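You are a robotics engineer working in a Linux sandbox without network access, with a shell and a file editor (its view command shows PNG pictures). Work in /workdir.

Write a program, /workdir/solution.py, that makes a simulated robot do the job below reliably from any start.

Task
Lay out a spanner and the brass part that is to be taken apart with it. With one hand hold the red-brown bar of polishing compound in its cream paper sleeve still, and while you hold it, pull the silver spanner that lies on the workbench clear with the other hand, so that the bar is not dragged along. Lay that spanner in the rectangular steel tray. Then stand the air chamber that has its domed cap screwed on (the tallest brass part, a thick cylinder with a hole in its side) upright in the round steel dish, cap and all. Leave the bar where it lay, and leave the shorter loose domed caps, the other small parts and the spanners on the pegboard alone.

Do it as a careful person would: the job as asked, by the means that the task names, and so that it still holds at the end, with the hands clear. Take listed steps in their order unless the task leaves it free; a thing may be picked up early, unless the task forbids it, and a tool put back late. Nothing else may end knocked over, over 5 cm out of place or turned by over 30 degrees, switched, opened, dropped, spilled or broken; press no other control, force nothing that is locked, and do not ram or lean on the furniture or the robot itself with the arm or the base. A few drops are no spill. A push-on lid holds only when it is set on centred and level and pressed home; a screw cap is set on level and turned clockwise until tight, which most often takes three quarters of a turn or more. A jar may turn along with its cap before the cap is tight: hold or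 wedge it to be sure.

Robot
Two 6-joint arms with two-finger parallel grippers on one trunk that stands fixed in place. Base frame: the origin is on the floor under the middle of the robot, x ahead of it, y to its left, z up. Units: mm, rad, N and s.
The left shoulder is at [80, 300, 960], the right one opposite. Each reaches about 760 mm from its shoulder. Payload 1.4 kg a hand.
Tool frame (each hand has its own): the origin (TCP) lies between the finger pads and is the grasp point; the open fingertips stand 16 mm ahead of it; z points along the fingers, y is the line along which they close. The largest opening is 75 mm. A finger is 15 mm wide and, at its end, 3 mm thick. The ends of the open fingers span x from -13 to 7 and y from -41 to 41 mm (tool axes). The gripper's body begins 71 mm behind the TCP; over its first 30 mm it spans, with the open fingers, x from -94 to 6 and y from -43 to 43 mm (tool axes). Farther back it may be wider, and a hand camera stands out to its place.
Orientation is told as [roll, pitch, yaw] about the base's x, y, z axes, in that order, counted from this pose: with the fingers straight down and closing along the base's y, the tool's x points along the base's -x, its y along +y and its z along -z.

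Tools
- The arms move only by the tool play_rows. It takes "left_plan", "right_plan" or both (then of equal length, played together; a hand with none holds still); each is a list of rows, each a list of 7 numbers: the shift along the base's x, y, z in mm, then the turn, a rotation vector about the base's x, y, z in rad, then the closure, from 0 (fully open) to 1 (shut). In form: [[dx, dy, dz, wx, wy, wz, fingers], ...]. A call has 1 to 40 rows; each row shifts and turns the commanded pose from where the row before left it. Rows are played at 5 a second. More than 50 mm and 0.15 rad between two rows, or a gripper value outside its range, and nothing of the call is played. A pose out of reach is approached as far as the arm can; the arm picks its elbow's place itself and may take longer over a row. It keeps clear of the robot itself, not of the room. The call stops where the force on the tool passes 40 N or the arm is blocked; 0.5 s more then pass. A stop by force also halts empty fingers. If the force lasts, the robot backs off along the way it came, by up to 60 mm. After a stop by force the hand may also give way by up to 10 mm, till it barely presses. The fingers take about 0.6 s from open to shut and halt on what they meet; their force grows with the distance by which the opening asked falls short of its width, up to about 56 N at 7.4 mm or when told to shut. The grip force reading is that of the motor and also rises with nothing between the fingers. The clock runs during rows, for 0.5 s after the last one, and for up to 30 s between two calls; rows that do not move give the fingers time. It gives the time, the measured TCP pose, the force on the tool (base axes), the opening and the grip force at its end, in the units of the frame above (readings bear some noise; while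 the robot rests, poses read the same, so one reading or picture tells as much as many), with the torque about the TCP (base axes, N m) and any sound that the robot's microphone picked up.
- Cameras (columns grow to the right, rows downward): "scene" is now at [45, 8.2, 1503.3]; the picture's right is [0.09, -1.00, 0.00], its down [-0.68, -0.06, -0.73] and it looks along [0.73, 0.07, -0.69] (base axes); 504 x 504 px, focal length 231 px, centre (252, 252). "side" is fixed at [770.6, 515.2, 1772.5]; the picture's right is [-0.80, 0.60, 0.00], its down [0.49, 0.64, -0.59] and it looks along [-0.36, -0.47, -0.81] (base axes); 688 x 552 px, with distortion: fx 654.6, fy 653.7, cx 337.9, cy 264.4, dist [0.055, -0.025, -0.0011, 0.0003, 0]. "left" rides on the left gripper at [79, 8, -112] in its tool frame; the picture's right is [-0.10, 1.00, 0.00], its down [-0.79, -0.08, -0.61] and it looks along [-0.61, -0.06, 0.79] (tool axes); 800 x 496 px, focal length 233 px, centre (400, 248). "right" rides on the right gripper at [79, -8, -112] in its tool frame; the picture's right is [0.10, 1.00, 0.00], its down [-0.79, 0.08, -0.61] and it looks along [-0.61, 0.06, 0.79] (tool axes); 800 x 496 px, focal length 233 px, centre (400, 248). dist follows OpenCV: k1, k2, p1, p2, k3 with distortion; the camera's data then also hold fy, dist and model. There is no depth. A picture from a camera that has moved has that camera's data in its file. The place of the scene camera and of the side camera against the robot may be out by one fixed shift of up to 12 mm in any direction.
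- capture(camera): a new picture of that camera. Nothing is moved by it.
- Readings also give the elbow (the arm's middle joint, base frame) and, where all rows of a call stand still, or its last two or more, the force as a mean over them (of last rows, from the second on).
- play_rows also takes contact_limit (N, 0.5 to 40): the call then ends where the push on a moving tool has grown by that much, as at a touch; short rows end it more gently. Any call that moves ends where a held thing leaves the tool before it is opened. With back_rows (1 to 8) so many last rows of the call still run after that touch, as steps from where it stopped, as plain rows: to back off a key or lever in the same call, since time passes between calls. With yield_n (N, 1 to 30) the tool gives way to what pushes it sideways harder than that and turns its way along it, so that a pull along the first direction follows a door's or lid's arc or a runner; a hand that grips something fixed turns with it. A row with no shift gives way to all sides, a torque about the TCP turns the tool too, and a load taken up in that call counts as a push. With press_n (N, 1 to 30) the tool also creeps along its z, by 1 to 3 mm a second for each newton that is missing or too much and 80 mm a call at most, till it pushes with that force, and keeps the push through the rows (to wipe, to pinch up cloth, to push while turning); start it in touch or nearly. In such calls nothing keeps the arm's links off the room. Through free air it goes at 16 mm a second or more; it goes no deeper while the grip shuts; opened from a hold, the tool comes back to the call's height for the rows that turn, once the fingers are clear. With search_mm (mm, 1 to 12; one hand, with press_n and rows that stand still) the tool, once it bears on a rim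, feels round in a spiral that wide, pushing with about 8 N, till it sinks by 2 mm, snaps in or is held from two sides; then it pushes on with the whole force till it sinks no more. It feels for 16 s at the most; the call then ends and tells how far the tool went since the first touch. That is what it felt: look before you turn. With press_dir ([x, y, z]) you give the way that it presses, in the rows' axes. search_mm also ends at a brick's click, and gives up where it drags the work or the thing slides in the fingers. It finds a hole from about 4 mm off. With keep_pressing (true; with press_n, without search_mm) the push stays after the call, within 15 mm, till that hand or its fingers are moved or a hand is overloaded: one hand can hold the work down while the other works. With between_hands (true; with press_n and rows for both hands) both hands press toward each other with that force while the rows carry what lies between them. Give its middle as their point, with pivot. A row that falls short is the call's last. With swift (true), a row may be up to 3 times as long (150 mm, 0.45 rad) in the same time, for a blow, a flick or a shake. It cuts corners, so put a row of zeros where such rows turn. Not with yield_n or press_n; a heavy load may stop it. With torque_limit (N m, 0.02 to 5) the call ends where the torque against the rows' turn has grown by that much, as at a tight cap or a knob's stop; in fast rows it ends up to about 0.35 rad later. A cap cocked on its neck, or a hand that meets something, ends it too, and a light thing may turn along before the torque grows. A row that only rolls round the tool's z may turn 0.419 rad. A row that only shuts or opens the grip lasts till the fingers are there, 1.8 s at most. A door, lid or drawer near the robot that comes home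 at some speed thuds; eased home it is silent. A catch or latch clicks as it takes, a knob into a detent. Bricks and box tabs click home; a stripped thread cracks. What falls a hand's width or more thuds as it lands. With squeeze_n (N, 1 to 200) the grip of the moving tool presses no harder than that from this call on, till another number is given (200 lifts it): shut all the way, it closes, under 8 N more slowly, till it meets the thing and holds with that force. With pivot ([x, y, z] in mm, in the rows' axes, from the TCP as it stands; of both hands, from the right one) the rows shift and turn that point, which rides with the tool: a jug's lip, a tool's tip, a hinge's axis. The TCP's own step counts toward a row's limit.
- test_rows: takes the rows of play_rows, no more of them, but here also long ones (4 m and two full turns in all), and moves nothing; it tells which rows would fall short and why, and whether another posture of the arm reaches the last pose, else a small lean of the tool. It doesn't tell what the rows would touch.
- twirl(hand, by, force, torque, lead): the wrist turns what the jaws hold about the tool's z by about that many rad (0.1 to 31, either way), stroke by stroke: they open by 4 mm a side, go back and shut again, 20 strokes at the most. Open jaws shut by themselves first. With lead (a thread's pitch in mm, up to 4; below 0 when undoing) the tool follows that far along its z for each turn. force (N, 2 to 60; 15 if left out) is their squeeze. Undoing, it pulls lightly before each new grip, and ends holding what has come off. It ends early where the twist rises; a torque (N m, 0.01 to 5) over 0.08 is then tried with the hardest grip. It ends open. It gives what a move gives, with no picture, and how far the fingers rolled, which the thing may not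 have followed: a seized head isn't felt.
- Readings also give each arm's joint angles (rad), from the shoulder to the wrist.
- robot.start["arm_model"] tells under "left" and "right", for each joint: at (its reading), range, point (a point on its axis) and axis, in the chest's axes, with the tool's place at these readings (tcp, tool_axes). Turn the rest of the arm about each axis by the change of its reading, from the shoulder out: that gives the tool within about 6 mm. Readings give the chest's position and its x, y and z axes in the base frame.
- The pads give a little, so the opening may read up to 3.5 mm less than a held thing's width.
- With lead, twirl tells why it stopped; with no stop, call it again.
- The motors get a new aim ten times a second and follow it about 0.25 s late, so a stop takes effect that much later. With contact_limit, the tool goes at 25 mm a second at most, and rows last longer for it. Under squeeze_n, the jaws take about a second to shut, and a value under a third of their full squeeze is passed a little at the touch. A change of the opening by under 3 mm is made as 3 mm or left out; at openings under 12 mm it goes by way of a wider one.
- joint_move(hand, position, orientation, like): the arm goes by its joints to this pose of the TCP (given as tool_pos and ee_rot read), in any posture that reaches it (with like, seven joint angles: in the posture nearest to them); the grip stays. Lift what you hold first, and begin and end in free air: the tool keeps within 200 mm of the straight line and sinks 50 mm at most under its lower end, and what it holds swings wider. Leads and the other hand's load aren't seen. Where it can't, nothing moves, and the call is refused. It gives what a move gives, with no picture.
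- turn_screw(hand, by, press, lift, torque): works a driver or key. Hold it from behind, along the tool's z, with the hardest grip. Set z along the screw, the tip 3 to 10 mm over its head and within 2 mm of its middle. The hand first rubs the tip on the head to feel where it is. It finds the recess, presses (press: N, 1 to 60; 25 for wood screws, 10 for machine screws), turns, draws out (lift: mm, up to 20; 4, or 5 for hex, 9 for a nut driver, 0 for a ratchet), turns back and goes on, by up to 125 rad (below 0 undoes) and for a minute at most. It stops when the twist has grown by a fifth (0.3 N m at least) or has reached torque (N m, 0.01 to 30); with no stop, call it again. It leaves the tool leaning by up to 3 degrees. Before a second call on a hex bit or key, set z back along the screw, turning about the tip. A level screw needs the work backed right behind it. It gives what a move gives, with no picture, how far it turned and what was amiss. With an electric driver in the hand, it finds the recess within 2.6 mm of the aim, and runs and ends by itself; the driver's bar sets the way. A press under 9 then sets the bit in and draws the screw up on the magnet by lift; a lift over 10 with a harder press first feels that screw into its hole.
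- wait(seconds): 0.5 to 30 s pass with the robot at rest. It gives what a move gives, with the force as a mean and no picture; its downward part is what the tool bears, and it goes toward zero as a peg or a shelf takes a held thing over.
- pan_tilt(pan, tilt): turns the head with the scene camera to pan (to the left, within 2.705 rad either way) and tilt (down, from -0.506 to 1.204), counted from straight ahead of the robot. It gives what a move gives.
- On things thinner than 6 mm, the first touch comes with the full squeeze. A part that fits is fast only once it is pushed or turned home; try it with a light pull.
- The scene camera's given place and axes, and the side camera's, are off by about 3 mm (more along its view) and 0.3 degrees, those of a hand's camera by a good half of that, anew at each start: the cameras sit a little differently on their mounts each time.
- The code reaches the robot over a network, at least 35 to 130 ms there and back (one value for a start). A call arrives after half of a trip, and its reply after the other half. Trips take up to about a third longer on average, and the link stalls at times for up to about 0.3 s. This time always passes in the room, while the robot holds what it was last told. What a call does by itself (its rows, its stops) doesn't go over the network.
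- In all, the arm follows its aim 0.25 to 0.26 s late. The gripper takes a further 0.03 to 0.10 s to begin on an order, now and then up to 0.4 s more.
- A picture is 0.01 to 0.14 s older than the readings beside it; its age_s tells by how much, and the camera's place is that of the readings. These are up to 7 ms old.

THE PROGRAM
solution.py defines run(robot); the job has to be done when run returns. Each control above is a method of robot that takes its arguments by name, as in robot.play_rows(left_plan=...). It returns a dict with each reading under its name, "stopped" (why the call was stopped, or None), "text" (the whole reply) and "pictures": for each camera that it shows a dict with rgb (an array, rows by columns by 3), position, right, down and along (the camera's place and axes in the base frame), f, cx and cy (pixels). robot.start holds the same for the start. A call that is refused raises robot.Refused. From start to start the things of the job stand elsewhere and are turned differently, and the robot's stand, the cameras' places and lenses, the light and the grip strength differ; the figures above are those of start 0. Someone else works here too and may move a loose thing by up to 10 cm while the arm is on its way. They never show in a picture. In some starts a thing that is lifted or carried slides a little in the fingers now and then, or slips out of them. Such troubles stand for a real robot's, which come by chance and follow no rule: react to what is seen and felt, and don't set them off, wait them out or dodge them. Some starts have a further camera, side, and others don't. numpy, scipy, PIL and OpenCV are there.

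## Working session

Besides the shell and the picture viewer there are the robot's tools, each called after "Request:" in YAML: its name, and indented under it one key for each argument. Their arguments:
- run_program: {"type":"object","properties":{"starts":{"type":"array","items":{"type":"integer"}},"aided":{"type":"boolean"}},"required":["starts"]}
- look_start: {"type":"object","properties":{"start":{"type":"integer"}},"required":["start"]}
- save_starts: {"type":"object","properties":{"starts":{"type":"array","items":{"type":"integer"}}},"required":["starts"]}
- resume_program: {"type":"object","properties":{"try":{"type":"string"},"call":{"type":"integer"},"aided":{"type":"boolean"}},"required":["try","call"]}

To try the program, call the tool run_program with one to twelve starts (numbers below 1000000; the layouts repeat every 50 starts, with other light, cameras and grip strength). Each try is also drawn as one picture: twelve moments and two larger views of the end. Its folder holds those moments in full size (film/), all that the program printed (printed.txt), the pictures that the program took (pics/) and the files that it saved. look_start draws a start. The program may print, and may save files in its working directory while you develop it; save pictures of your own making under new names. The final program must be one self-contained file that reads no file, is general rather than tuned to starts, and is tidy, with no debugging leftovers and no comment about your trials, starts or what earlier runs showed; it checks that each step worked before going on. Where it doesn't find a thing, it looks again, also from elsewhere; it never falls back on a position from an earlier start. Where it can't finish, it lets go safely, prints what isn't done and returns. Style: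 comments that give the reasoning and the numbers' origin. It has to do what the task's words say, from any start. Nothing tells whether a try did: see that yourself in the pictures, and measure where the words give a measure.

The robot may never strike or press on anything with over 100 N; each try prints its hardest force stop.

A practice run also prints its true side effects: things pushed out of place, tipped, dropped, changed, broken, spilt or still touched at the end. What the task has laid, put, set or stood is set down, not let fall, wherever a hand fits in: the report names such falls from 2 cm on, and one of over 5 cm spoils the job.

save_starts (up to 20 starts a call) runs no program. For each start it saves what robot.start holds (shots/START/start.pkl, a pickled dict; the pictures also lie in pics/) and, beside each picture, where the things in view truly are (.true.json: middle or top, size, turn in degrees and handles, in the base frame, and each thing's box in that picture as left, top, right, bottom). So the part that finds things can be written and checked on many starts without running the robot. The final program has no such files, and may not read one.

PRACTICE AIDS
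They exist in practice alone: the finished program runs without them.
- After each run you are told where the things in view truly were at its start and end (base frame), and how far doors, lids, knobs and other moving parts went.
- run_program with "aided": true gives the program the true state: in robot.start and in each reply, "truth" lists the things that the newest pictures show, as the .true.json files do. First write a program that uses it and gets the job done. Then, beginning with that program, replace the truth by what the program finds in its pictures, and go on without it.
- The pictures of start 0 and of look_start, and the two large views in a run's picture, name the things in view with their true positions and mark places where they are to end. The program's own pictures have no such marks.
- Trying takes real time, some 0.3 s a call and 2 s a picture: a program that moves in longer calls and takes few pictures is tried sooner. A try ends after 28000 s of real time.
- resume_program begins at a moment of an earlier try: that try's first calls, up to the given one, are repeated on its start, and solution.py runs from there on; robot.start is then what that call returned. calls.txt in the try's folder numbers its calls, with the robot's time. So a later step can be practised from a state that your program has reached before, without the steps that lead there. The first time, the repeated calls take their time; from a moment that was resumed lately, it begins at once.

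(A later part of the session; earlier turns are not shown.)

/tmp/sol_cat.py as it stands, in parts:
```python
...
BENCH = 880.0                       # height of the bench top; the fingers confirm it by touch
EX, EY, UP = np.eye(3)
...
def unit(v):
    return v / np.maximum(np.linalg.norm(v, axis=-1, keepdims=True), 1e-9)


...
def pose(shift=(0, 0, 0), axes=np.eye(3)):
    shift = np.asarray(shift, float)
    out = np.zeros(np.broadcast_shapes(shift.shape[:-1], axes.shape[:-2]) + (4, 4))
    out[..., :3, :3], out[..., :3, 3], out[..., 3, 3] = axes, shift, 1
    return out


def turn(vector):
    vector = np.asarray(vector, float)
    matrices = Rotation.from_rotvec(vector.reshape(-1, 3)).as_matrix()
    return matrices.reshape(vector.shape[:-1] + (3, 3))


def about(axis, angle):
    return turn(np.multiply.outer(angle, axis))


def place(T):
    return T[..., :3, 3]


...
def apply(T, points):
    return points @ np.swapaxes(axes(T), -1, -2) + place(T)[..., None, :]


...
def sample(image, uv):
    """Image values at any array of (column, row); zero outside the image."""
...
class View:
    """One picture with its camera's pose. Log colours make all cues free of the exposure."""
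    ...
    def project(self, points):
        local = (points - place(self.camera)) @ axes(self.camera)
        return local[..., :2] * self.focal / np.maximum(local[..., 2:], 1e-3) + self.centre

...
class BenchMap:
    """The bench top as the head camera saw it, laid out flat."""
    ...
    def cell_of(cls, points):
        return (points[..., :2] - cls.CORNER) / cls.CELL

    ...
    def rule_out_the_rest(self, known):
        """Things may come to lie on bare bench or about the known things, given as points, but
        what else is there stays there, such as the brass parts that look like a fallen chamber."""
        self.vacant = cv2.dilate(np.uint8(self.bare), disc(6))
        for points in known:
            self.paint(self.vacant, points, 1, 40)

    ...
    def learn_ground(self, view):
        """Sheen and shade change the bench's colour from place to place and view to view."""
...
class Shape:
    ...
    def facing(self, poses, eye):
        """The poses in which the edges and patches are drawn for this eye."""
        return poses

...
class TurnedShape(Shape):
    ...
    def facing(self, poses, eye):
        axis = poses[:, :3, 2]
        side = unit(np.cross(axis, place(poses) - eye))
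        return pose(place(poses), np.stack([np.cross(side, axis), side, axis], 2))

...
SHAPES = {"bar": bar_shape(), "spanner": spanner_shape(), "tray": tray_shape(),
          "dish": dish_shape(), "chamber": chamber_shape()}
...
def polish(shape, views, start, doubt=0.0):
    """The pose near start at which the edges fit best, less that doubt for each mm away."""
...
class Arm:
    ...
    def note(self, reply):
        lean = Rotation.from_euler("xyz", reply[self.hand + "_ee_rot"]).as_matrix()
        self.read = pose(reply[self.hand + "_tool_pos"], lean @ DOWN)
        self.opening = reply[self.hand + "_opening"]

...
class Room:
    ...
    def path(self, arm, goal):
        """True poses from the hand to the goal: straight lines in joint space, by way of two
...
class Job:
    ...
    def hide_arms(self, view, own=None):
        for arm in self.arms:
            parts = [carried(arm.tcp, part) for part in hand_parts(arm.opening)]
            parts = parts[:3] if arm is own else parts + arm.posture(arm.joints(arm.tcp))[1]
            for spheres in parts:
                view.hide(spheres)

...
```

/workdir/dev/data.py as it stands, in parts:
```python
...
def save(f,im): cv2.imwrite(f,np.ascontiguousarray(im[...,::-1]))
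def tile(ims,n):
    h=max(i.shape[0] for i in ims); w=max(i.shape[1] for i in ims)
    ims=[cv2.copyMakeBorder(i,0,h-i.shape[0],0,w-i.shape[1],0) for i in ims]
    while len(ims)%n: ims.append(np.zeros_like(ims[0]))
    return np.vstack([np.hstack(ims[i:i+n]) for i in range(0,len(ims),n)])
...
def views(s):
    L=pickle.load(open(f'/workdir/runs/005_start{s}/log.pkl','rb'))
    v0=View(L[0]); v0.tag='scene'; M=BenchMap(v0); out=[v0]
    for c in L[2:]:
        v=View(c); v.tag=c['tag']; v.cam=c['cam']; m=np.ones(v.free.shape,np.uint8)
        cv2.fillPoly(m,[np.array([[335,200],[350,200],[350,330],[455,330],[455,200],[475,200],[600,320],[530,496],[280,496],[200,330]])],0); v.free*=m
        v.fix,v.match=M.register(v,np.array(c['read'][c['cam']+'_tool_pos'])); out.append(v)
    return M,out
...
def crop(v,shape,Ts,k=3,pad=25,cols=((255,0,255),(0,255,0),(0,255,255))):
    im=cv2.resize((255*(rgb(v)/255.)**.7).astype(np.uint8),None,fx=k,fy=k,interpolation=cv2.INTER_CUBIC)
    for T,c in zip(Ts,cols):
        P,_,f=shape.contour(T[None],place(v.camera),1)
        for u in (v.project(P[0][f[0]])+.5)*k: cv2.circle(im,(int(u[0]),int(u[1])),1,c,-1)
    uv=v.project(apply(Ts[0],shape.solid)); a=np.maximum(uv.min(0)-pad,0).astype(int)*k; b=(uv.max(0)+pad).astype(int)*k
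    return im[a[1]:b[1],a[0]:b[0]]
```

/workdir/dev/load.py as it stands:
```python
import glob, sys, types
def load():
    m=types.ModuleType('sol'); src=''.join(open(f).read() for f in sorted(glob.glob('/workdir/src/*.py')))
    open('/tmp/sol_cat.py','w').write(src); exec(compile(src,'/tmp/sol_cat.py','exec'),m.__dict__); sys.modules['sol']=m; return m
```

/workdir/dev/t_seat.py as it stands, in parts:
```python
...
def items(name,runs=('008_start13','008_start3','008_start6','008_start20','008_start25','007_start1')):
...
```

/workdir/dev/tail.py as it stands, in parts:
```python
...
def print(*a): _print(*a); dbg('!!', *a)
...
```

```bash
cd /workdir; for s in 119 120 122 124; do echo "== $s"; sed -n '/DROP/,$p' runs/019_start$s/log.txt | grep -v 'view #.* r \|travel right\|release_bar\| find \| recover ' | awk '/DROP/{d=2} d>0{print; d--; next} !/^   #/' | cut -c1-175 | awk '{print} /no room/{n++} n>=1{exit}'; done; echo == 125;  sed -n '/DROP/,$p' runs/019_start125/log.txt | head -42 | cut -c1-150; tail -n 3 runs/019_start124/log.txt | cut -c1-200; tail -qn1 runs/019*/log.txt | cut -c1-100
```

```text
== 119
  DROP at row 2
   #29 l n4 d[-27.6  67.7  37.9] -> [ 525.6  248.5 1009.4] F[ 9.3 -0.4  3.6] op44.0 g0  
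!! Trying again: the chamber has slipped out.
 104s travel left [ 430.  300. 1100.]
  view #33 l m0.78 [-2.  -3.4 -2.3] [ 1.7  3.4 -2.1]
  found dish [481.8 377.7 880. ] y0 t0 edge 0.54 score 0.47 true [481. 381. 901.] y84 t0
  TRUTH chamber [536.3 207.9 895. ] y-60 t90
 112s take left chamber 919
  grip u3 z25 yaw-45 tilt0 pitch100
 116s travel left [523.4 181.  988.6]
  view #37 l m0.58 [ 2.  -3.6 -1. ] [ 1.7  3.4 -2.2]
  TRUTH chamber [536.3 207.9 895. ] y-60 t90 chamber [533.6 206.  895. ] y-59 t90
  descended to +21.0 (until 24), off line 1.7
  view #43 l m0.51 [ 1.9 -4.  -0.5] [ 1.6  3.6 -2.6]
  TRUTH chamber [536.3 207.9 895. ] y-60 t90 chamber [532.1 205.7 895. ] y-54 t90
  descended to +5.4 (until 0), off line 0.7
  gripped 30.0
 140s put left
  view #52 l m0.54 [ 1.9 -4.5 -1.6] [ 1.6  3.6 -2.5] load chamber [532.5 204.6 952.3] y-53 t89 sc 0.50 slip [-0.8 -2.3 -4.2] 0 true [549. 193. 948.] y-145 t90
!! Trying again: there is no room to set the chamber down.
== 120
  DROP at row 7
   #29 l n9 d[-48.2 156.3  43.8] -> [ 556.4  293.1 1012.5] F[ 7.8 -2.   2.7] op43.9 g0  
!! Trying again: the chamber has slipped out.
 103s travel left [ 430.  300. 1100.]
  view #33 l m0.81 [-2.6  2.1  0.1] [1.5 1.8 1.3]
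  found dish [524.5 366.4 880. ] y0 t0 edge 0.51 score 0.46 true [521. 362. 901.] y0 t0
  TRUTH chamber [565.7 230.5 895. ] y-107 t90
 113s take left chamber 857
  grip u-0 z27 yaw-90 tilt0 pitch80
 120s travel left [527.6 205.1 988.9]
  view #37 l m0.68 [ 0.8  3.2 -0.9] [2.1 1.3 1.2]
  TRUTH chamber [565.7 230.5 895. ] y-107 t90 chamber [564.8 229.9 895. ] y-107 t90
  descended to +23.8 (until 24), off line 0.5
  view #42 l m0.74 [0.2 2.7 1.3] [2.1 1.5 0.8]
  TRUTH chamber [565.7 230.5 895. ] y-107 t90 chamber [563.4 228.7 895. ] y-106 t90
  descended to +4.4 (until 0), off line 3.0
  gripped 29.9
 150s put left
  view #51 l m0.72 [ 0.2  3.1 -0.9] [2.1 1.6 1. ] load chamber [569.7 227.  951.5] y-106 t90 sc 0.51 slip [ 1.2  0.1 -2.4] -1 true [563. 204. 948.] y-36 t90
!! Trying again: there is no room to set the chamber down.
== 122
  DROP at row 10
   #31 l n12 d[-46.7 160.3  29.9] -> [ 558.2  298.3 1000.6] F[ 5.  -0.6  1.1] op43.8 g0  
!! Trying again: the chamber has slipped out.
 108s travel left [ 430.  300. 1100.]
  view #35 l m0.83 [ 7.5 -6.4  3.4] [ 0.5 -1.4 -0.6]
  found dish [551.6 288.7 880. ] y0 t0 edge 0.47 score 0.21 true [543. 296. 901.] y-145 t0
  TRUTH chamber [572.1 285.2 908.5] y94 t69
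 116s take left chamber 1452
  grip u1 z69 yaw-0 tilt0 pitch30
 120s travel left [524.1 426.6 960.9]
  view #39 l m0.49 [ 4.3 -5.4 -1.3] [-0.5 -1.8 -0.3]
  TRUTH chamber [572.1 285.2 908.5] y94 t69 chamber [572.7 285.  908.5] y95 t69
  descended to +24.3 (until 24), off line 0.6
  view #44 l m0.48 [14.7  9.4 -1.7] [-1.7 -0.2 -4. ]
  TRUTH chamber [572.1 285.2 908.5] y94 t69 chamber [582.4 287.3 908.5] y109 t69
  descended to +6.0 (until 0), off line 4.0
!! Trying again: the fingers missed the chamber.
 159s travel left [ 430.  300. 1100.]
  view #55 l m0.85 [ 7.2 -5.1  4. ] [ 0.4 -1.4 -0.4]
  found dish [561.2 255.3 880. ] y0 t0 edge 0.55 score 0.40 true [552. 263. 901.] y-142 t0
  TRUTH chamber [572.  218.8 909. ] y118 t90
 169s take left chamber 405
  grip u-4 z33 yaw-60 tilt-0 pitch-40
 173s travel left [541.7 282.6 987.4]
  view #59 l m0.56 [  8.5 -12.    1.6] [ 1.1 -1.4 -0.3]
  TRUTH chamber [572.  218.8 909. ] y118 t90 chamber [569.5 217.7 909. ] y117 t90
  descended to +24.8 (until 24), off line 1.3
  view #64 l m0.50 [ 4.6 -5.9  2.7] [ 1.2 -1.3 -0.6]
  TRUTH chamber [572.  218.8 909. ] y118 t90 chamber [566.7 214.2 909. ] y116 t90
  descended to +1.6 (until 0), off line 8.0
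  gripped 30.1
 211s put left
  view #75 l m0.46 [ 8.5 -7.6  0.8] [ 1.3 -1.2 -0.5] load chamber [569.8 225.8 950.8] y117 t89 sc 0.43 slip [  7.5  -0.1 -10.6] 2 true [555. 246. 950.] y-153 t90
!! Trying again: there is no room to set the chamber down.
== 124
  DROP at row 6
   #29 l n8 d[-36.8 155.4  48.8] -> [ 516.7  348.3 1012.9] F[ 9.8 -0.1  4.2] op43.9 g0  
!! Trying again: the chamber has slipped out.
  98s travel left [ 430.  300. 1100.]
  view #33 l m0.79 [8.7 9.2 4.2] [ 1.1 -2.3  1. ]
  found dish [493.4 412.9 880. ] y0 t0 edge 0.50 score 0.35 true [485. 405. 901.] y-145 t0
  TRUTH chamber [562.3 302.5 895. ] y-48 t90
 107s take left chamber 939
  grip u4 z25 yaw-30 tilt0 pitch100
 112s travel left [551.4 270.2 987.1]
  view #37 l m0.56 [9.3 4.6 3.9] [ 1.3 -2.4  0.9]
  TRUTH chamber [562.3 302.5 895. ] y-48 t90 chamber [562.7 302.8 895. ] y-49 t90
  descended to +24.6 (until 24), off line 1.2
  view #42 l m0.61 [10.2  3.1  2.6] [ 1.1 -2.6  0.3]
  TRUTH chamber [562.3 302.5 895. ] y-48 t90 chamber [562.8 302.7 895. ] y-48 t90
  descended to +2.1 (until 0), off line 1.4
  gripped 30.3
 141s put left
  view #53 l m0.57 [9.3 3.8 2.2] [ 1.1 -2.4  0.7] load chamber [562.1 306.4 948. ] y-48 t90 sc 0.45 slip [ 1.7 -0.1 -2.2] 1 true [569. 282. 945.] y-139 t91
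!! Trying again: there is no room to set the chamber down.
== 125
  DROP at row 2
   #33 l n4 d[-32.9  63.2  35.9] -> [ 520.7  300.4 1013.8] F[ 2.7 -0.6 -0.9] op43.9 g0  
   #34 l n5 d[0. 0. 0.] -> [ 518.6  300.8 1013.1] F[-0.5 -0.5 -1.3] op0.0 g26  
!! Trying again: the chamber has slipped out.
 108s recover chamber the chamber has slip
 108s release_bar 
 108s find ['chamber', 'dish']
 108s travel left [ 430.  300. 1100.]
   #35 l n4 d[-82.3   1.2  93.7] -> [ 438.3  302.4 1103.2] F[-4.7 -0.8 -5.5] op0.0 g25  
 110s travel right [ 430. -300. 1100.]
  view #37 l m0.77 [-6.6 -4.1 -4.7] [ 1.5  2.5 -3. ]
  view #38 r m0.78 [-6.5 -6.4  4.5] [ 0.7 -2.2 -0.7]
  found dish [464.9 420.1 880. ] y0 t0 edge 0.49 score 0.42 true [470. 423. 901.] y71 t0
  TRUTH chamber [545.8 214.2 895. ] y-55 t90
 116s take left chamber 939
  grip u4 z25 yaw-30 tilt0 pitch100
   #39 l n14 d[0. 0. 0.] {'squeeze_n': 200}-> [ 438.2  302.6 1104.6] F[-0.7 -0.1 -2.2] op60.0 g0  
 119s travel left [522.1 177.4 982.9]
   #40 l n8 d[  90.5 -121.1 -117. ] -> [524.1 183.5 993.9] F[-3.5  2.2 -1.8] op60.0 g0  
  view #41 l m0.67 [-1.9 -1.9 -3.3] [ 1.7  3.3 -3. ]
  TRUTH chamber [545.8 214.2 895. ] y-55 t90 chamber [545.7 214.1 895. ] y-55 t90
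   #42 l n2 d[-2.  -4.3 -1.7] -> [524.6 178.3 994.8] F[ 5.3 -2.3  2.6] op60.0 g0  
   #43 l n4 d[  4.3   2.9 -19.7] -> [529.3 178.9 977.5] F[ 1.2 -1.3  1.1] op60.0 g0  
   #44 l n4 d[  6.5   5.2 -18.3] -> [535.9 184.8 961.7] F[-0.1  0.2  0.8] op60.0 g0  
   #45 l n4 d[  6.9   2.3 -18.7] -> [542.7 186.6 943.1] F[-0.1 -0.3  1.3] op60.0 g0  
   #46 l n3 d[  7.3   3.6 -16.6] -> [549.9 191.5 927.1] F[-0.4 -0.8  2. ] op60.0 g0  
  descended to +24.4 (until 24), off line 1.4
  view #47 l m0.51 [-4.3 -1.5 -2.4] [ 1.6  3.3 -3.5]
  TRUTH chamber [545.8 214.2 895. ] y-55 t90 chamber [545.1 213.8 895. ] y-54 t90
   #48 l n3 d[  6.5  -0.1 -11.5] -> [553.4 190.8 912.7] F[-6.8  2.4 -0.2] op60.0 g0  
   #49 l n2 d[ 5.8  1.8 -3.6] -> [555.3 191.4 912.3] F[-7.8  1.8  0.8] op60.0 g0  
   #50 l n2 d[ 2.   0.9 -4.7] -> [555.6 191.6 911.9] F[-9.6  0.6  2.8] op60.1 g0  
   #51 l n2 d[ 2.   0.8 -4.5] -> [555.6 191.6 911.4] F[-10.    1.3   4.7] op60.1 g0  
  descended to +9.4 (until 0), off line 2.5
!! Trying again: the fingers don't get down to the chamber.
 134s recover chamber the fingers don't ge
   #52 l n4 d[0. 0. 0.] {'squeeze_n': 200}-> [555.6 191.6 911.4] F[-10.9   1.6   5.1] op60.1 g0  
   #53 l n9 d[-34.2 -15.1  81.9] -> [530.2 180.2 967. ] F[-0.8  0.7 -1.6] op60.0 g0  
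   #54 l n4 d[-8.8 -3.7 26.3] -> [522.3 178.1 992.8] F[ 0.   1.3 -1.6] op60.0 g0  
 137s release_bar 
 137s find ['chamber', 'dish']
 137s travel left [ 430.  300. 1100.]
   #103 r n6 d[  1.2 181.9   3. ] -> [ 426.  -300.7 1095.8] F[8.6 0.  5.6] op75.1 g0  
  view #105 l m0.57 [9.4 3.6 2.3] [ 1.2 -2.4  0.7] load chamber [562.  306.4 948.3] y-48 t91 sc 0.47 slip [ 1.9 -0.  -2.5] 1 true [569. 282. 945.] y-139 t91
  view #106 r m0.78 [5.5 1.2 2.6] [-1.   0.4 -0.8]
done 1274s 2451MB gaps {}
done 1225s 503MB gaps {}
done 1081s 434MB gaps {'dish': (-2, 54)}
done 1073s 390MB gaps {'dish': (-3, 51)}
  view #106 r m0.78 [5.5 1.2 2.6] [-1.   0.4 -0.8]
done 1144s 472MB gaps {}
```

```bash
cd /workdir/dev; export OMP_NUM_THREADS=1 OPENBLAS_NUM_THREADS=1; cat > fallen.py <<'E'
# data set of fallen chambers: registered views with ground, true pose, other things
from data import *
import os,re
def true_chamber(T,off):
    c=np.array(T['air chamber']['centre'],float); ax=unit(np.array(T['domed cap']['centre'])-c)
    return pose(c+off-21*ax,turn(unit(np.cross(UP,ax))*np.arccos(min(ax[2],1))))
def build(d):
    C=pickle.load(open(d+'/calls.pkl','rb')); VV={r['n']:r for r in pickle.load(open(d+'/views.pkl','rb'))}
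    log=open(d+'/log.txt').read(); things={}
    for m in re.finditer(r'found (\w+) \[([^\]]*)\] y(-?\d+)',log):
        things.setdefault(m[1],pose(np.array(m[2].split(),float),about(UP,np.radians(float(m[3])))))
    first=next(i for i,c in enumerate(C) if c[0]=='capture'); T={}; out=[]; seen=[]; off=None; read={}
    for i,(k,a,r) in enumerate(C):
        for t in r.get('truth') or []: T[t['name']]=t
        if off is None and i>=first+4: off=(place(things['dish'])-T['steel parts dish']['centre'])*(1,1,0)
        if k!='capture' or off is None or T['air chamber']['tilt']<30: continue
        P=true_chamber(T,off); now=dict(things); now['dish']=pose(np.r_[np.array(T['steel parts dish']['centre'])[:2]+off[:2],BENCH])
        if a['camera']=='scene':
            if any(np.linalg.norm(place(P)-s)<3 for s in seen) or P[2,3]>925 or i+2 not in VV: continue
            seen.append(place(P)); ns=[i,i+1,i+2]
        elif i in VV and VV[i]['held'] is None and VV[i]['tcp'][2,3]<1050 and P[2,3]<925 and len(out)<9: ns=[i]
        else: continue
        out.append(dict(tag=d[-3:]+'#%d'%i,true=P,things=now,first=things,scene=C[first][2]['pictures']['scene'],
            reply=r if len(ns)>1 else None,pics=[(C[n][2]['pictures'][C[n][1]['camera']],VV.get(n)) for n in ns]))
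        if len(ns)>1: out[-1]['reply']={k:v for k,v in r.items() if k!='pictures'}
    return out
def cases(*pats):
    for p in pats:
      for d in sorted(glob.glob('/workdir/runs/'+p+'*')):
        if not os.path.exists(d+'/views.pkl'): continue
        f='/workdir/dev/cache/fallen_'+d.split('/')[-1]+'.pkl'
        if not os.path.exists(f): pickle.dump(build(d),open(f,'wb'))
        L=pickle.load(open(f,'rb'))
        if not L: continue
        class R: start=next(c['reply'] for c in L if c['reply'])
        job=Job(R()); job.bench=BenchMap(View(L[0]['scene'])); job.touched.add('chamber')
        job.bench.rule_out_the_rest([apply(T,SHAPES[n].solid) for n,T in L[0]['first'].items()])
        for c in L:
            job.things.update(c['things']); V=[]
            for pic,rec in c['pics']:
                v=View(pic)
                if rec: v.camera=rec['camera']; v.free=np.float32(rec['free'])
                else:
                    for a in job.arms: a.note(c['reply'])
                    job.hide_arms(v)
                job.bench.learn_ground(v); V.append(v)
            yield c['tag'],job,V,c['true']
if __name__=='__main__':
    ims=[]; S=SHAPES['chamber']
    for tag,job,V,T in cases(*sys.argv[1:]):
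        f=polish(S,V,T,.01); s='%s z%.0f e%.2f s%.2f'%(tag,T[2,3],f.edges,f.score)
        for v in V[:2]:
            F=S.facing(f.pose[None],place(v.camera))[0]; g=sample(v.ground,BenchMap.cell_of(place(F)[None]))[0]
            for P in (S.patches[0][0],S.patches[1][0]):
                uv=v.project(apply(F,P)); fr=sample(v.free,uv)>.9
                if fr.sum()>2: s+=' %s'%np.median(sample(v.colour,uv)[fr]-g,0)
            s+=' |'
            im=crop(v,S,[f.pose],k=2,pad=15)
            if im.size: ims.append(cv2.resize(im,None,fx=190/max(im.shape),fy=190/max(im.shape)))
        print(s)
    save('/tmp/o.png',tile(ims,8))
E
python fallen.py 018_start51 019
```

```text
Traceback (most recent call last):
  File "/workdir/dev/fallen.py", line 50, in <module>
    for tag,job,V,T in cases(*sys.argv[1:]):
                       ~~~~~^^^^^^^^^^^^^^^
  File "/workdir/dev/fallen.py", line 36, in cases
    job=Job(R()); job.bench=BenchMap(View(L[0]['scene'])); job.touched.add('chamber')
  File "/tmp/sol_cat.py", line 1207, in __init__
    self.arms = [Arm(robot, hand) for hand in HANDS]
                 ~~~^^^^^^^^^^^^^
  File "/tmp/sol_cat.py", line 727, in __init__
    self.note(robot.start)
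    ~~~~~~~~~^^^^^^^^^^^^^
  File "/tmp/sol_cat.py", line 730, in note
    lean = Rotation.from_euler("xyz", reply[self.hand + "_ee_rot"]).as_matrix()
                                      ~~~~~^^^^^^^^^^^^^^^^^^^^^^^
KeyError: 'left_ee_rot'
```

View /tmp/o.png

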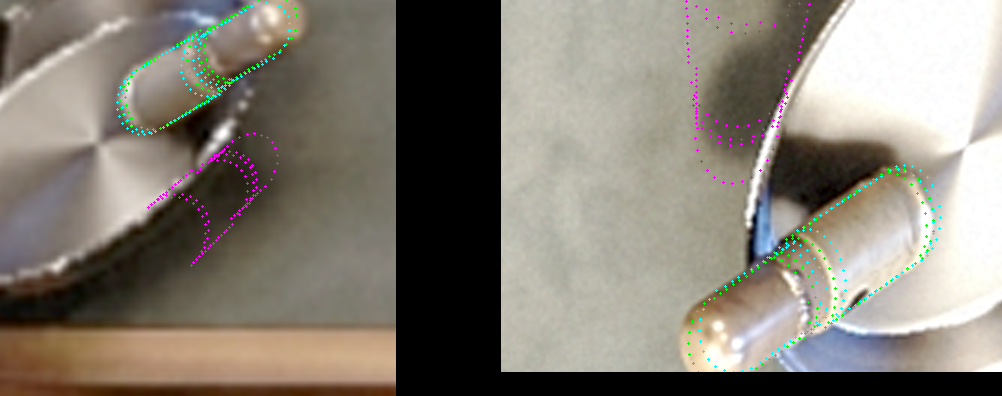

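```bash
cd /workdir && wc -l src/*.py && ls dev runs | head -120
```

```text
  108 src/a_head.py
  242 src/b_view.py
  313 src/c_shapes.py
  210 src/d_arm.py
  309 src/e_plan.py
  415 src/f_job.py
 1597 total
dev:
__pycache__
a_.py
build.sh
cache
core.py
data.py
ed.py
fallen.py
fit_ch.py
fit_sp.py
kin.py
lg.sh
load.py
mem.py
mont.py
reg.py
replay.py
states.py
sum.sh
summ.py
surveys.py
t_109.py
t_53.py
t_58.py
t_all.py
t_bare.py
t_berth.py
t_bright.py
t_clut.py
t_det.py
t_drop.py
t_fix.py
t_intray.py
t_intray2.py
t_look.py
t_look2.py
t_look3.py
t_plan.py
t_reg.py
t_seat.py
t_seat2.py
t_self.py
t_self2.py
t_touch.py
t_tray.py
t_tray2.py
tail.py
viz.py
vs.py
x_1.py
x_chamber.py
x_drop_common.py
x_truth_chamber.py

runs:
003_start0
004_start0
005_start1
005_start13
005_start17
005_start2
005_start21
005_start4
005_start5
005_start8
006_start1
007_start1
008_start10
008_start13
008_start20
008_start25
008_start3
008_start6
009_start10
010_start10
011_start0
011_start10
011_start12
011_start13
011_start17
011_start23
012_start12
013_start0
013_start10
013_start13
013_start17
013_start23
014_start51
014_start52
014_start54
014_start55
014_start57
014_start58
014_start59
014_start61
015_start58
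016_start14
016_start15
016_start16
016_start52
016_start58
016_start59
017_start102
017_start109
017_start18
017_start53
017_start56
017_start66
018_start109
018_start13
018_start23
018_start51
018_start54
018_start56
019_start119
019_start120
019_start121
019_start122
019_start124
```

```bash
cd /workdir && cat src/a_head.py src/b_view.py
```

```text
"""Lay the spanner in the tray while the bar is held, then stand the air chamber in the dish.

Units are mm, rad and N. Places are told in the bench map: the base frame as the head camera
sees it. The hands' readings are several degrees off, so each hand picture is matched to the
mottling of the bench top in that map, which tells where the hand truly is.
"""
from collections import namedtuple
from contextlib import suppress
from copy import copy

import cv2
import numpy as np
from scipy.interpolate import interp1d
from scipy.spatial import cKDTree
from scipy.spatial.distance import cdist
from scipy.spatial.transform import Rotation

BENCH = 880.0                       # height of the bench top; the fingers confirm it by touch
EX, EY, UP = np.eye(3)
HANDS = {"left": 1, "right": -1}    # the side of the base's y that each shoulder is on


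class Setback(Exception):
    """A step did not work out, and is worth another try."""


class NoRoom(Setback):
    """No grip or no way is free."""


class Crowded(Setback):
    """The robot has held one arm back from the other."""


class GiveUp(Exception):
    """The job cannot be taken further."""


# ---------------------------------------------------------------- poses
# A pose is a 4 x 4 matrix. All helpers also take stacks of them.

def unit(v):
    return v / np.maximum(np.linalg.norm(v, axis=-1, keepdims=True), 1e-9)


def dot(a, b):
    return (a * b).sum(-1)


def pose(shift=(0, 0, 0), axes=np.eye(3)):
    shift = np.asarray(shift, float)
    out = np.zeros(np.broadcast_shapes(shift.shape[:-1], axes.shape[:-2]) + (4, 4))
    out[..., :3, :3], out[..., :3, 3], out[..., 3, 3] = axes, shift, 1
    return out


def turn(vector):
    vector = np.asarray(vector, float)
    matrices = Rotation.from_rotvec(vector.reshape(-1, 3)).as_matrix()
    return matrices.reshape(vector.shape[:-1] + (3, 3))


def about(axis, angle):
    return turn(np.multiply.outer(angle, axis))


def place(T):
    return T[..., :3, 3]


def axes(T):
    return T[..., :3, :3]


def apply(T, points):
    return points @ np.swapaxes(axes(T), -1, -2) + place(T)[..., None, :]


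def moved(T, shift=(0, 0, 0), spin=(0, 0, 0)):
    """T shifted, and turned about its own origin, in the outer frame's axes."""
    return pose(place(T) + shift, turn(spin) @ axes(T))


def step_to(A, B):
    """The shift and the rotation vector that take A to B, as six numbers."""
    spin = Rotation.from_matrix(axes(B) @ np.swapaxes(axes(A), -1, -2)).as_rotvec()
    return np.concatenate([place(B) - place(A), spin], -1)


def apart(A, B):
    step = step_to(A, B)
    return np.linalg.norm(step[..., :3], axis=-1), np.linalg.norm(step[..., 3:], axis=-1)


def between(A, B, shares):
    steps = np.multiply.outer(shares, step_to(A, B))
    return moved(A, steps[..., :3], steps[..., 3:])


def in_parts(rows, size):
    """Long stacks are worked off in parts, to spare memory."""
    return np.array_split(rows, len(rows) // size + 1)


def combinations(*values):
    return [v.ravel() for v in np.meshgrid(*values, indexing="ij")]


# ---------------------------------------------------------------- pictures

CORNERS = 0.8 * np.column_stack(combinations(*[(-1, 1)] * 3))   # stand in for a unit sphere


def blur(image, sigma):
    return cv2.GaussianBlur(image, (0, 0), sigma)


def sample(image, uv):
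    """Image values at any array of (column, row); zero outside the image."""
    flat = np.asarray(uv, np.float32).reshape(-1, 2)
    # cv2.remap takes no more than 32767 rows or columns, hence the folding.
    folded = np.pad(flat, ((0, -len(flat) % 1024), (0, 0))).reshape(-1, 1024, 2)
    values = cv2.remap(image, folded, None, cv2.INTER_LINEAR).reshape((-1,) + image.shape[2:])
    return values[:len(flat)].reshape(uv.shape[:-1] + image.shape[2:])


def disc(radius):
    return cv2.getStructuringElement(cv2.MORPH_ELLIPSE, (2 * radius + 1,) * 2)


class View:
    """One picture with its camera's pose. Log colours make all cues free of the exposure."""

    def __init__(self, picture):
        self.log = np.log(picture["rgb"].astype(np.float32) + 8)
        red, green, blue = np.moveaxis(blur(self.log, 0.6), 2, 0)
        self.colour = np.dstack([(red + green + blue) / 3, red - green, green - blue])
        self.ground = None          # the bare bench's colour in each cell of the bench map
        self.camera = pose(picture["position"], Rotation.from_matrix(np.column_stack(
            [picture["right"], picture["down"], picture["along"]])).as_matrix())
        self.focal = picture["f"]
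        self.centre = np.array([picture["cx"], picture["cy"]]) - 0.5
        self.free = np.pad(np.ones(np.subtract(self.log.shape[:2], 4), np.float32), 2)
        self.fields = {}

    def project(self, points):
        local = (points - place(self.camera)) @ axes(self.camera)
        return local[..., :2] * self.focal / np.maximum(local[..., 2:], 1e-3) + self.centre

    def hide(self, spheres):
        """Leave out of all judging what the convex hull of these spheres covers."""
        points = (spheres[:, None, :3] + spheres[:, None, 3:] * CORNERS).reshape(-1, 3)
        ahead = points[(points - place(self.camera)) @ self.camera[:3, 2] > 10]
        if len(ahead):
            hull = cv2.convexHull(np.clip(self.project(ahead), -5000, 5000).astype(np.int32))
            cv2.polylines(cv2.fillConvexPoly(self.free, hull, 0), [hull], True, 0, 5)
            self.fields = {}

    def edges(self, sigma):
        """Per pixel: the edge direction at twice its angle, and whether the pixel is of use.

        Doubling the angle drops the edge's sign, as steel may be lighter or darker than its
        ground. The strength levels off softly, so that glints don't outvote faint outlines.
        """
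        sigma = round(2 * sigma) / 2
        if sigma not in self.fields:
            dy, dx = np.gradient(blur(self.log, 0.8), axis=(0, 1))
            xx, xy, yy = [(a * b).mean(2) for a, b in ((dx, dx), (dx, dy), (dy, dy))]
            tensor = np.dstack([xx - yy, 2 * xy, xx + yy]) * self.free[..., None]
            grain = max(np.median(xx + yy), 0.006 ** 2)
            if sigma:
                tensor = blur(tensor, sigma)
            power = tensor[..., 2:] + 1e-9
            strength = np.sqrt(power) / (np.sqrt(power) + 3 * np.sqrt(grain))
            self.fields[sigma] = np.dstack([tensor[..., :2] / power * strength, self.free])
        return self.fields[sigma]


class BenchMap:
    """The bench top as the head camera saw it, laid out flat."""

    CELL = 2.0                          # finer than the head camera's 3 mm a pixel
    CORNER = np.array([260.0, -760.0])  # the map covers all that the arms can reach
    ROWS, COLUMNS = 760, 350

    def __init__(self, view):
        x, y = np.meshgrid(np.arange(self.COLUMNS) * self.CELL, np.arange(self.ROWS) * self.CELL)
        self.cells = np.dstack([x + self.CORNER[0], y + self.CORNER[1], 0 * x + BENCH])
        self.mottling, self.smooth = self.flatten(view)
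        self.bare = self.bare_in(view)
        self.vacant = np.ones_like(self.bare, np.uint8)
        self.learn_ground(view)

    @classmethod
    def cell_of(cls, points):
        return (points[..., :2] - cls.CORNER) / cls.CELL

    @classmethod
    def paint(cls, cells, points, value, margin, border=None):
        """Fill the points' hull, and draw a border that reaches margin mm to either side."""
        hull = cv2.convexHull(cls.cell_of(points).round().astype(np.int32))
        cv2.fillConvexPoly(cells, hull, value)
        cv2.polylines(cells, [hull], True, border or value, int(2 * margin / cls.CELL))

    def bare_in(self, view):
        """The cells in which a view shows the bare bench."""
        smooth = self.flatten(view)[1] > 0
        # Most of what is smooth 450 to 700 mm ahead is bench; its hue tells the rest of it.
        light, hue = np.split(sample(blur(view.colour, 1), view.project(self.cells)), [1], 2)
        ahead = smooth & (abs(self.cells[..., 0] - 575) < 125)
        if not ahead.any():
            return ahead
        alike = smooth & (abs(hue - np.median(hue[ahead], 0)) < (0.09, 0.2)).all(2)
        # The floors of tray and dish are smooth too. They outshine the bench round them by 0.3
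        # or more, where its own sheen reaches 0.2, or else they are islands of under 20000 mm2.
        total, weight = [blur(np.float32(a * alike), 150 / self.CELL) for a in (light[..., 0], 1)]
        alike &= light[..., 0] < total / (weight + 1e-6) + 0.27
        _, labels, stats, _ = cv2.connectedComponentsWithStats(alike.astype(np.uint8))
        return alike & (stats[labels, cv2.CC_STAT_AREA] * self.CELL ** 2 > 25000)

    def rule_out_the_rest(self, known):
        """Things may come to lie on bare bench or about the known things, given as points, but
        what else is there stays there, such as the brass parts that look like a fallen chamber."""
        self.vacant = cv2.dilate(np.uint8(self.bare), disc(6))
        for points in known:
            self.paint(self.vacant, points, 1, 40)

    def clutter(self, views, known):
        """Points 8 mm apart that fill whatever else may stand on the bench.

        A line of sight that ends on bare bench has passed through air, and nothing stands over
        air. The known things, given as points, count as air, and so does all before the bench.
        """
        bare = [np.float32(self.bare_in(view)) for view in views]
        behind_edge = np.maximum.accumulate(cv2.dilate(bare[0], np.ones((151, 1))), 1)
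        in_sight = sample(views[0].free, views[0].project(self.cells))
        standing = cv2.erode(np.uint8(behind_edge * in_sight), disc(6))
        for points in known:
            self.paint(standing, points, 0, 16)
        standing, found = standing[::4, ::4], []
        for height in range(0, 200, 8):
            level = self.cells[::4, ::4] + height * UP
            for view, mask in zip(views, bare):
                eye = place(view.camera)
                landing = eye + (level - eye) * (eye[2] - BENCH) / max(eye[2] - BENCH - height, 1)
                standing = standing * (sample(mask, self.cell_of(landing)) < 0.5)
            # Stains and shadows come out as slivers or up to 16 mm high, and are not counted.
            standing = cv2.morphologyEx(standing, cv2.MORPH_OPEN, np.ones((3, 3)))
            if height > 16:
                found.append(level[standing > 0])
        return np.concatenate(found)

    def learn_ground(self, view):
        """Sheen and shade change the bench's colour from place to place and view to view."""
        uv = view.project(self.cells)
        weight = (self.bare * (sample(view.free, uv) > 0.99)).astype(np.float32)[..., None]
        colour = sample(view.colour, uv) * weight
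        overall = colour.sum((0, 1)) / (weight.sum() + 1e-6)
        sigma = 35 / self.CELL
        view.ground = (blur(colour, sigma) + 0.01 * overall) / (blur(weight, sigma)[..., None] + 0.01)

    def flatten(self, view):
        """The mottling that a view shows in each cell, and the cells where it shows it."""
        uv = view.project(self.cells)
        offset = self.cells - place(view.camera)
        depth = offset @ view.camera[:3, 2]
        pixel_length = depth / view.focal * np.linalg.norm(offset, axis=2) / -offset[..., 2]
        grey = view.log.mean(2)
        # Near a hand camera a cell spans several pixels, which must be averaged first.
        grey = np.where(depth < 0.6 * self.CELL * view.focal,
                        sample(blur(grey, 1.6), uv), sample(blur(grey, 0.6), uv))
        # Mottles are about 15 mm across and change by under 3 % a mm; things have steeper edges.
        seen = (sample(view.free, uv) > 0.99) & (pixel_length < 9)
        steep = np.hypot(*np.gradient(blur(grey, 1))) > 0.03 * self.CELL
        smooth = cv2.erode((seen & ~steep).astype(np.uint8), disc(2))
        smooth = cv2.morphologyEx(smooth, cv2.MORPH_OPEN, disc(3)).astype(np.float32)

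        def mean(values, mm):
            return blur(values * smooth, mm / self.CELL) / (blur(smooth, mm / self.CELL) + 1e-4)

        # A band pass removes grain and lighting; damping by its local power tames shadows.
        band = mean(grey, 2.5) - mean(grey, 12)
        power = mean(band ** 2, 15)
        usual = np.median(power[smooth > 0]) if smooth.any() else 1.0
        return (2 * band * np.sqrt(usual) / (power + usual) * smooth).astype(np.float32), smooth

    def register(self, view, tcp, guess=None):
        """Put a hand's view where its mottling matches the map's.

        Returns the correction (shift, and turn about the TCP) and the correlation reached.
        Without a guess, all turns up to 9 degrees are tried.
        """
        as_read = view.camera
        lever = place(as_read) - tcp

        def camera(fix):
            return pose(tcp + fix[:3] + turn(fix[3:]) @ lever, turn(fix[3:]) @ axes(as_read))

        def rays(fix, count):
            view.camera = camera(fix)
            values, smooth = self.flatten(view)
            chosen = np.flatnonzero(smooth)
            chosen = chosen[::len(chosen) // count + 1]
            offsets = self.cells.reshape(-1, 3)[chosen] - place(view.camera)
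            return offsets @ turn(fix[3:]), values.ravel()[chosen]

        def landing(fix, directions):
            spin = turn(fix[3:])
            eye, down = tcp + fix[:3] + spin @ lever, directions @ spin.T
            return self.cell_of(eye + down * (BENCH - eye[2]) / np.minimum(down[:, 2:], -1e-3))

        def refine(fix, directions, values, layers):
            # Gauss-Newton, tied weakly to the start so that a narrow view cannot wander off.
            start, tie = fix, 10 / np.array([6, 6, 6, 0.04, 0.04, 0.04]) ** 2
            nudges = np.diag([0.1, 0.1, 0.1, 1e-4, 1e-4, 1e-4])
            for _ in range(12):
                cells = landing(fix, directions)
                found = sample(layers, cells)
                mapped, slope, weight = found[:, 0], found[:, 1:3], found[:, 3]
                match = weight @ (values * mapped) / np.sqrt(
                    (weight @ values ** 2 + 20) * (weight @ mapped ** 2 + 20))
                miss = values - match * mapped
                jacobian = np.array([dot(landing(fix + n, directions) - cells, slope) / n.sum()
                                     for n in nudges])
                weighted = jacobian * weight / (1 + miss ** 2)
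                fix = fix + np.linalg.solve(weighted @ jacobian.T * max(match, 0.3) + np.diag(tie),
                                            weighted @ miss - tie * (fix - start))
            return fix, match

        def layers_of(mottling):
            return np.dstack([mottling, *np.gradient(mottling)[::-1],
                              cv2.erode(self.smooth, disc(1))])

        coarse = layers_of(blur(self.mottling, 1.5))
        directions, values = rays(np.zeros(6) if guess is None else guess, 3000)
        if len(values) < 300:
            return guess, 0.0
        starts = [guess]
        if guess is None:
            spins = np.radians(np.transpose(combinations(*[np.arange(-9, 9.1, 1.5)] * 3)))
            tries = np.pad(spins[np.linalg.norm(spins, axis=1) < np.radians(9.1)], ((0, 0), (3, 0)))
            fits = [values @ sample(coarse, landing(t, directions))[:, 0] for t in tries]
            starts = tries[np.argsort(fits)[-30:]]
        fix = max((refine(s, directions, values, coarse) for s in starts), key=lambda r: r[1])[0]
        fix, match = refine(fix, *rays(fix, 20000), layers_of(self.mottling))
        view.camera = camera(fix)
        self.learn_ground(view)
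        return fix, match
```

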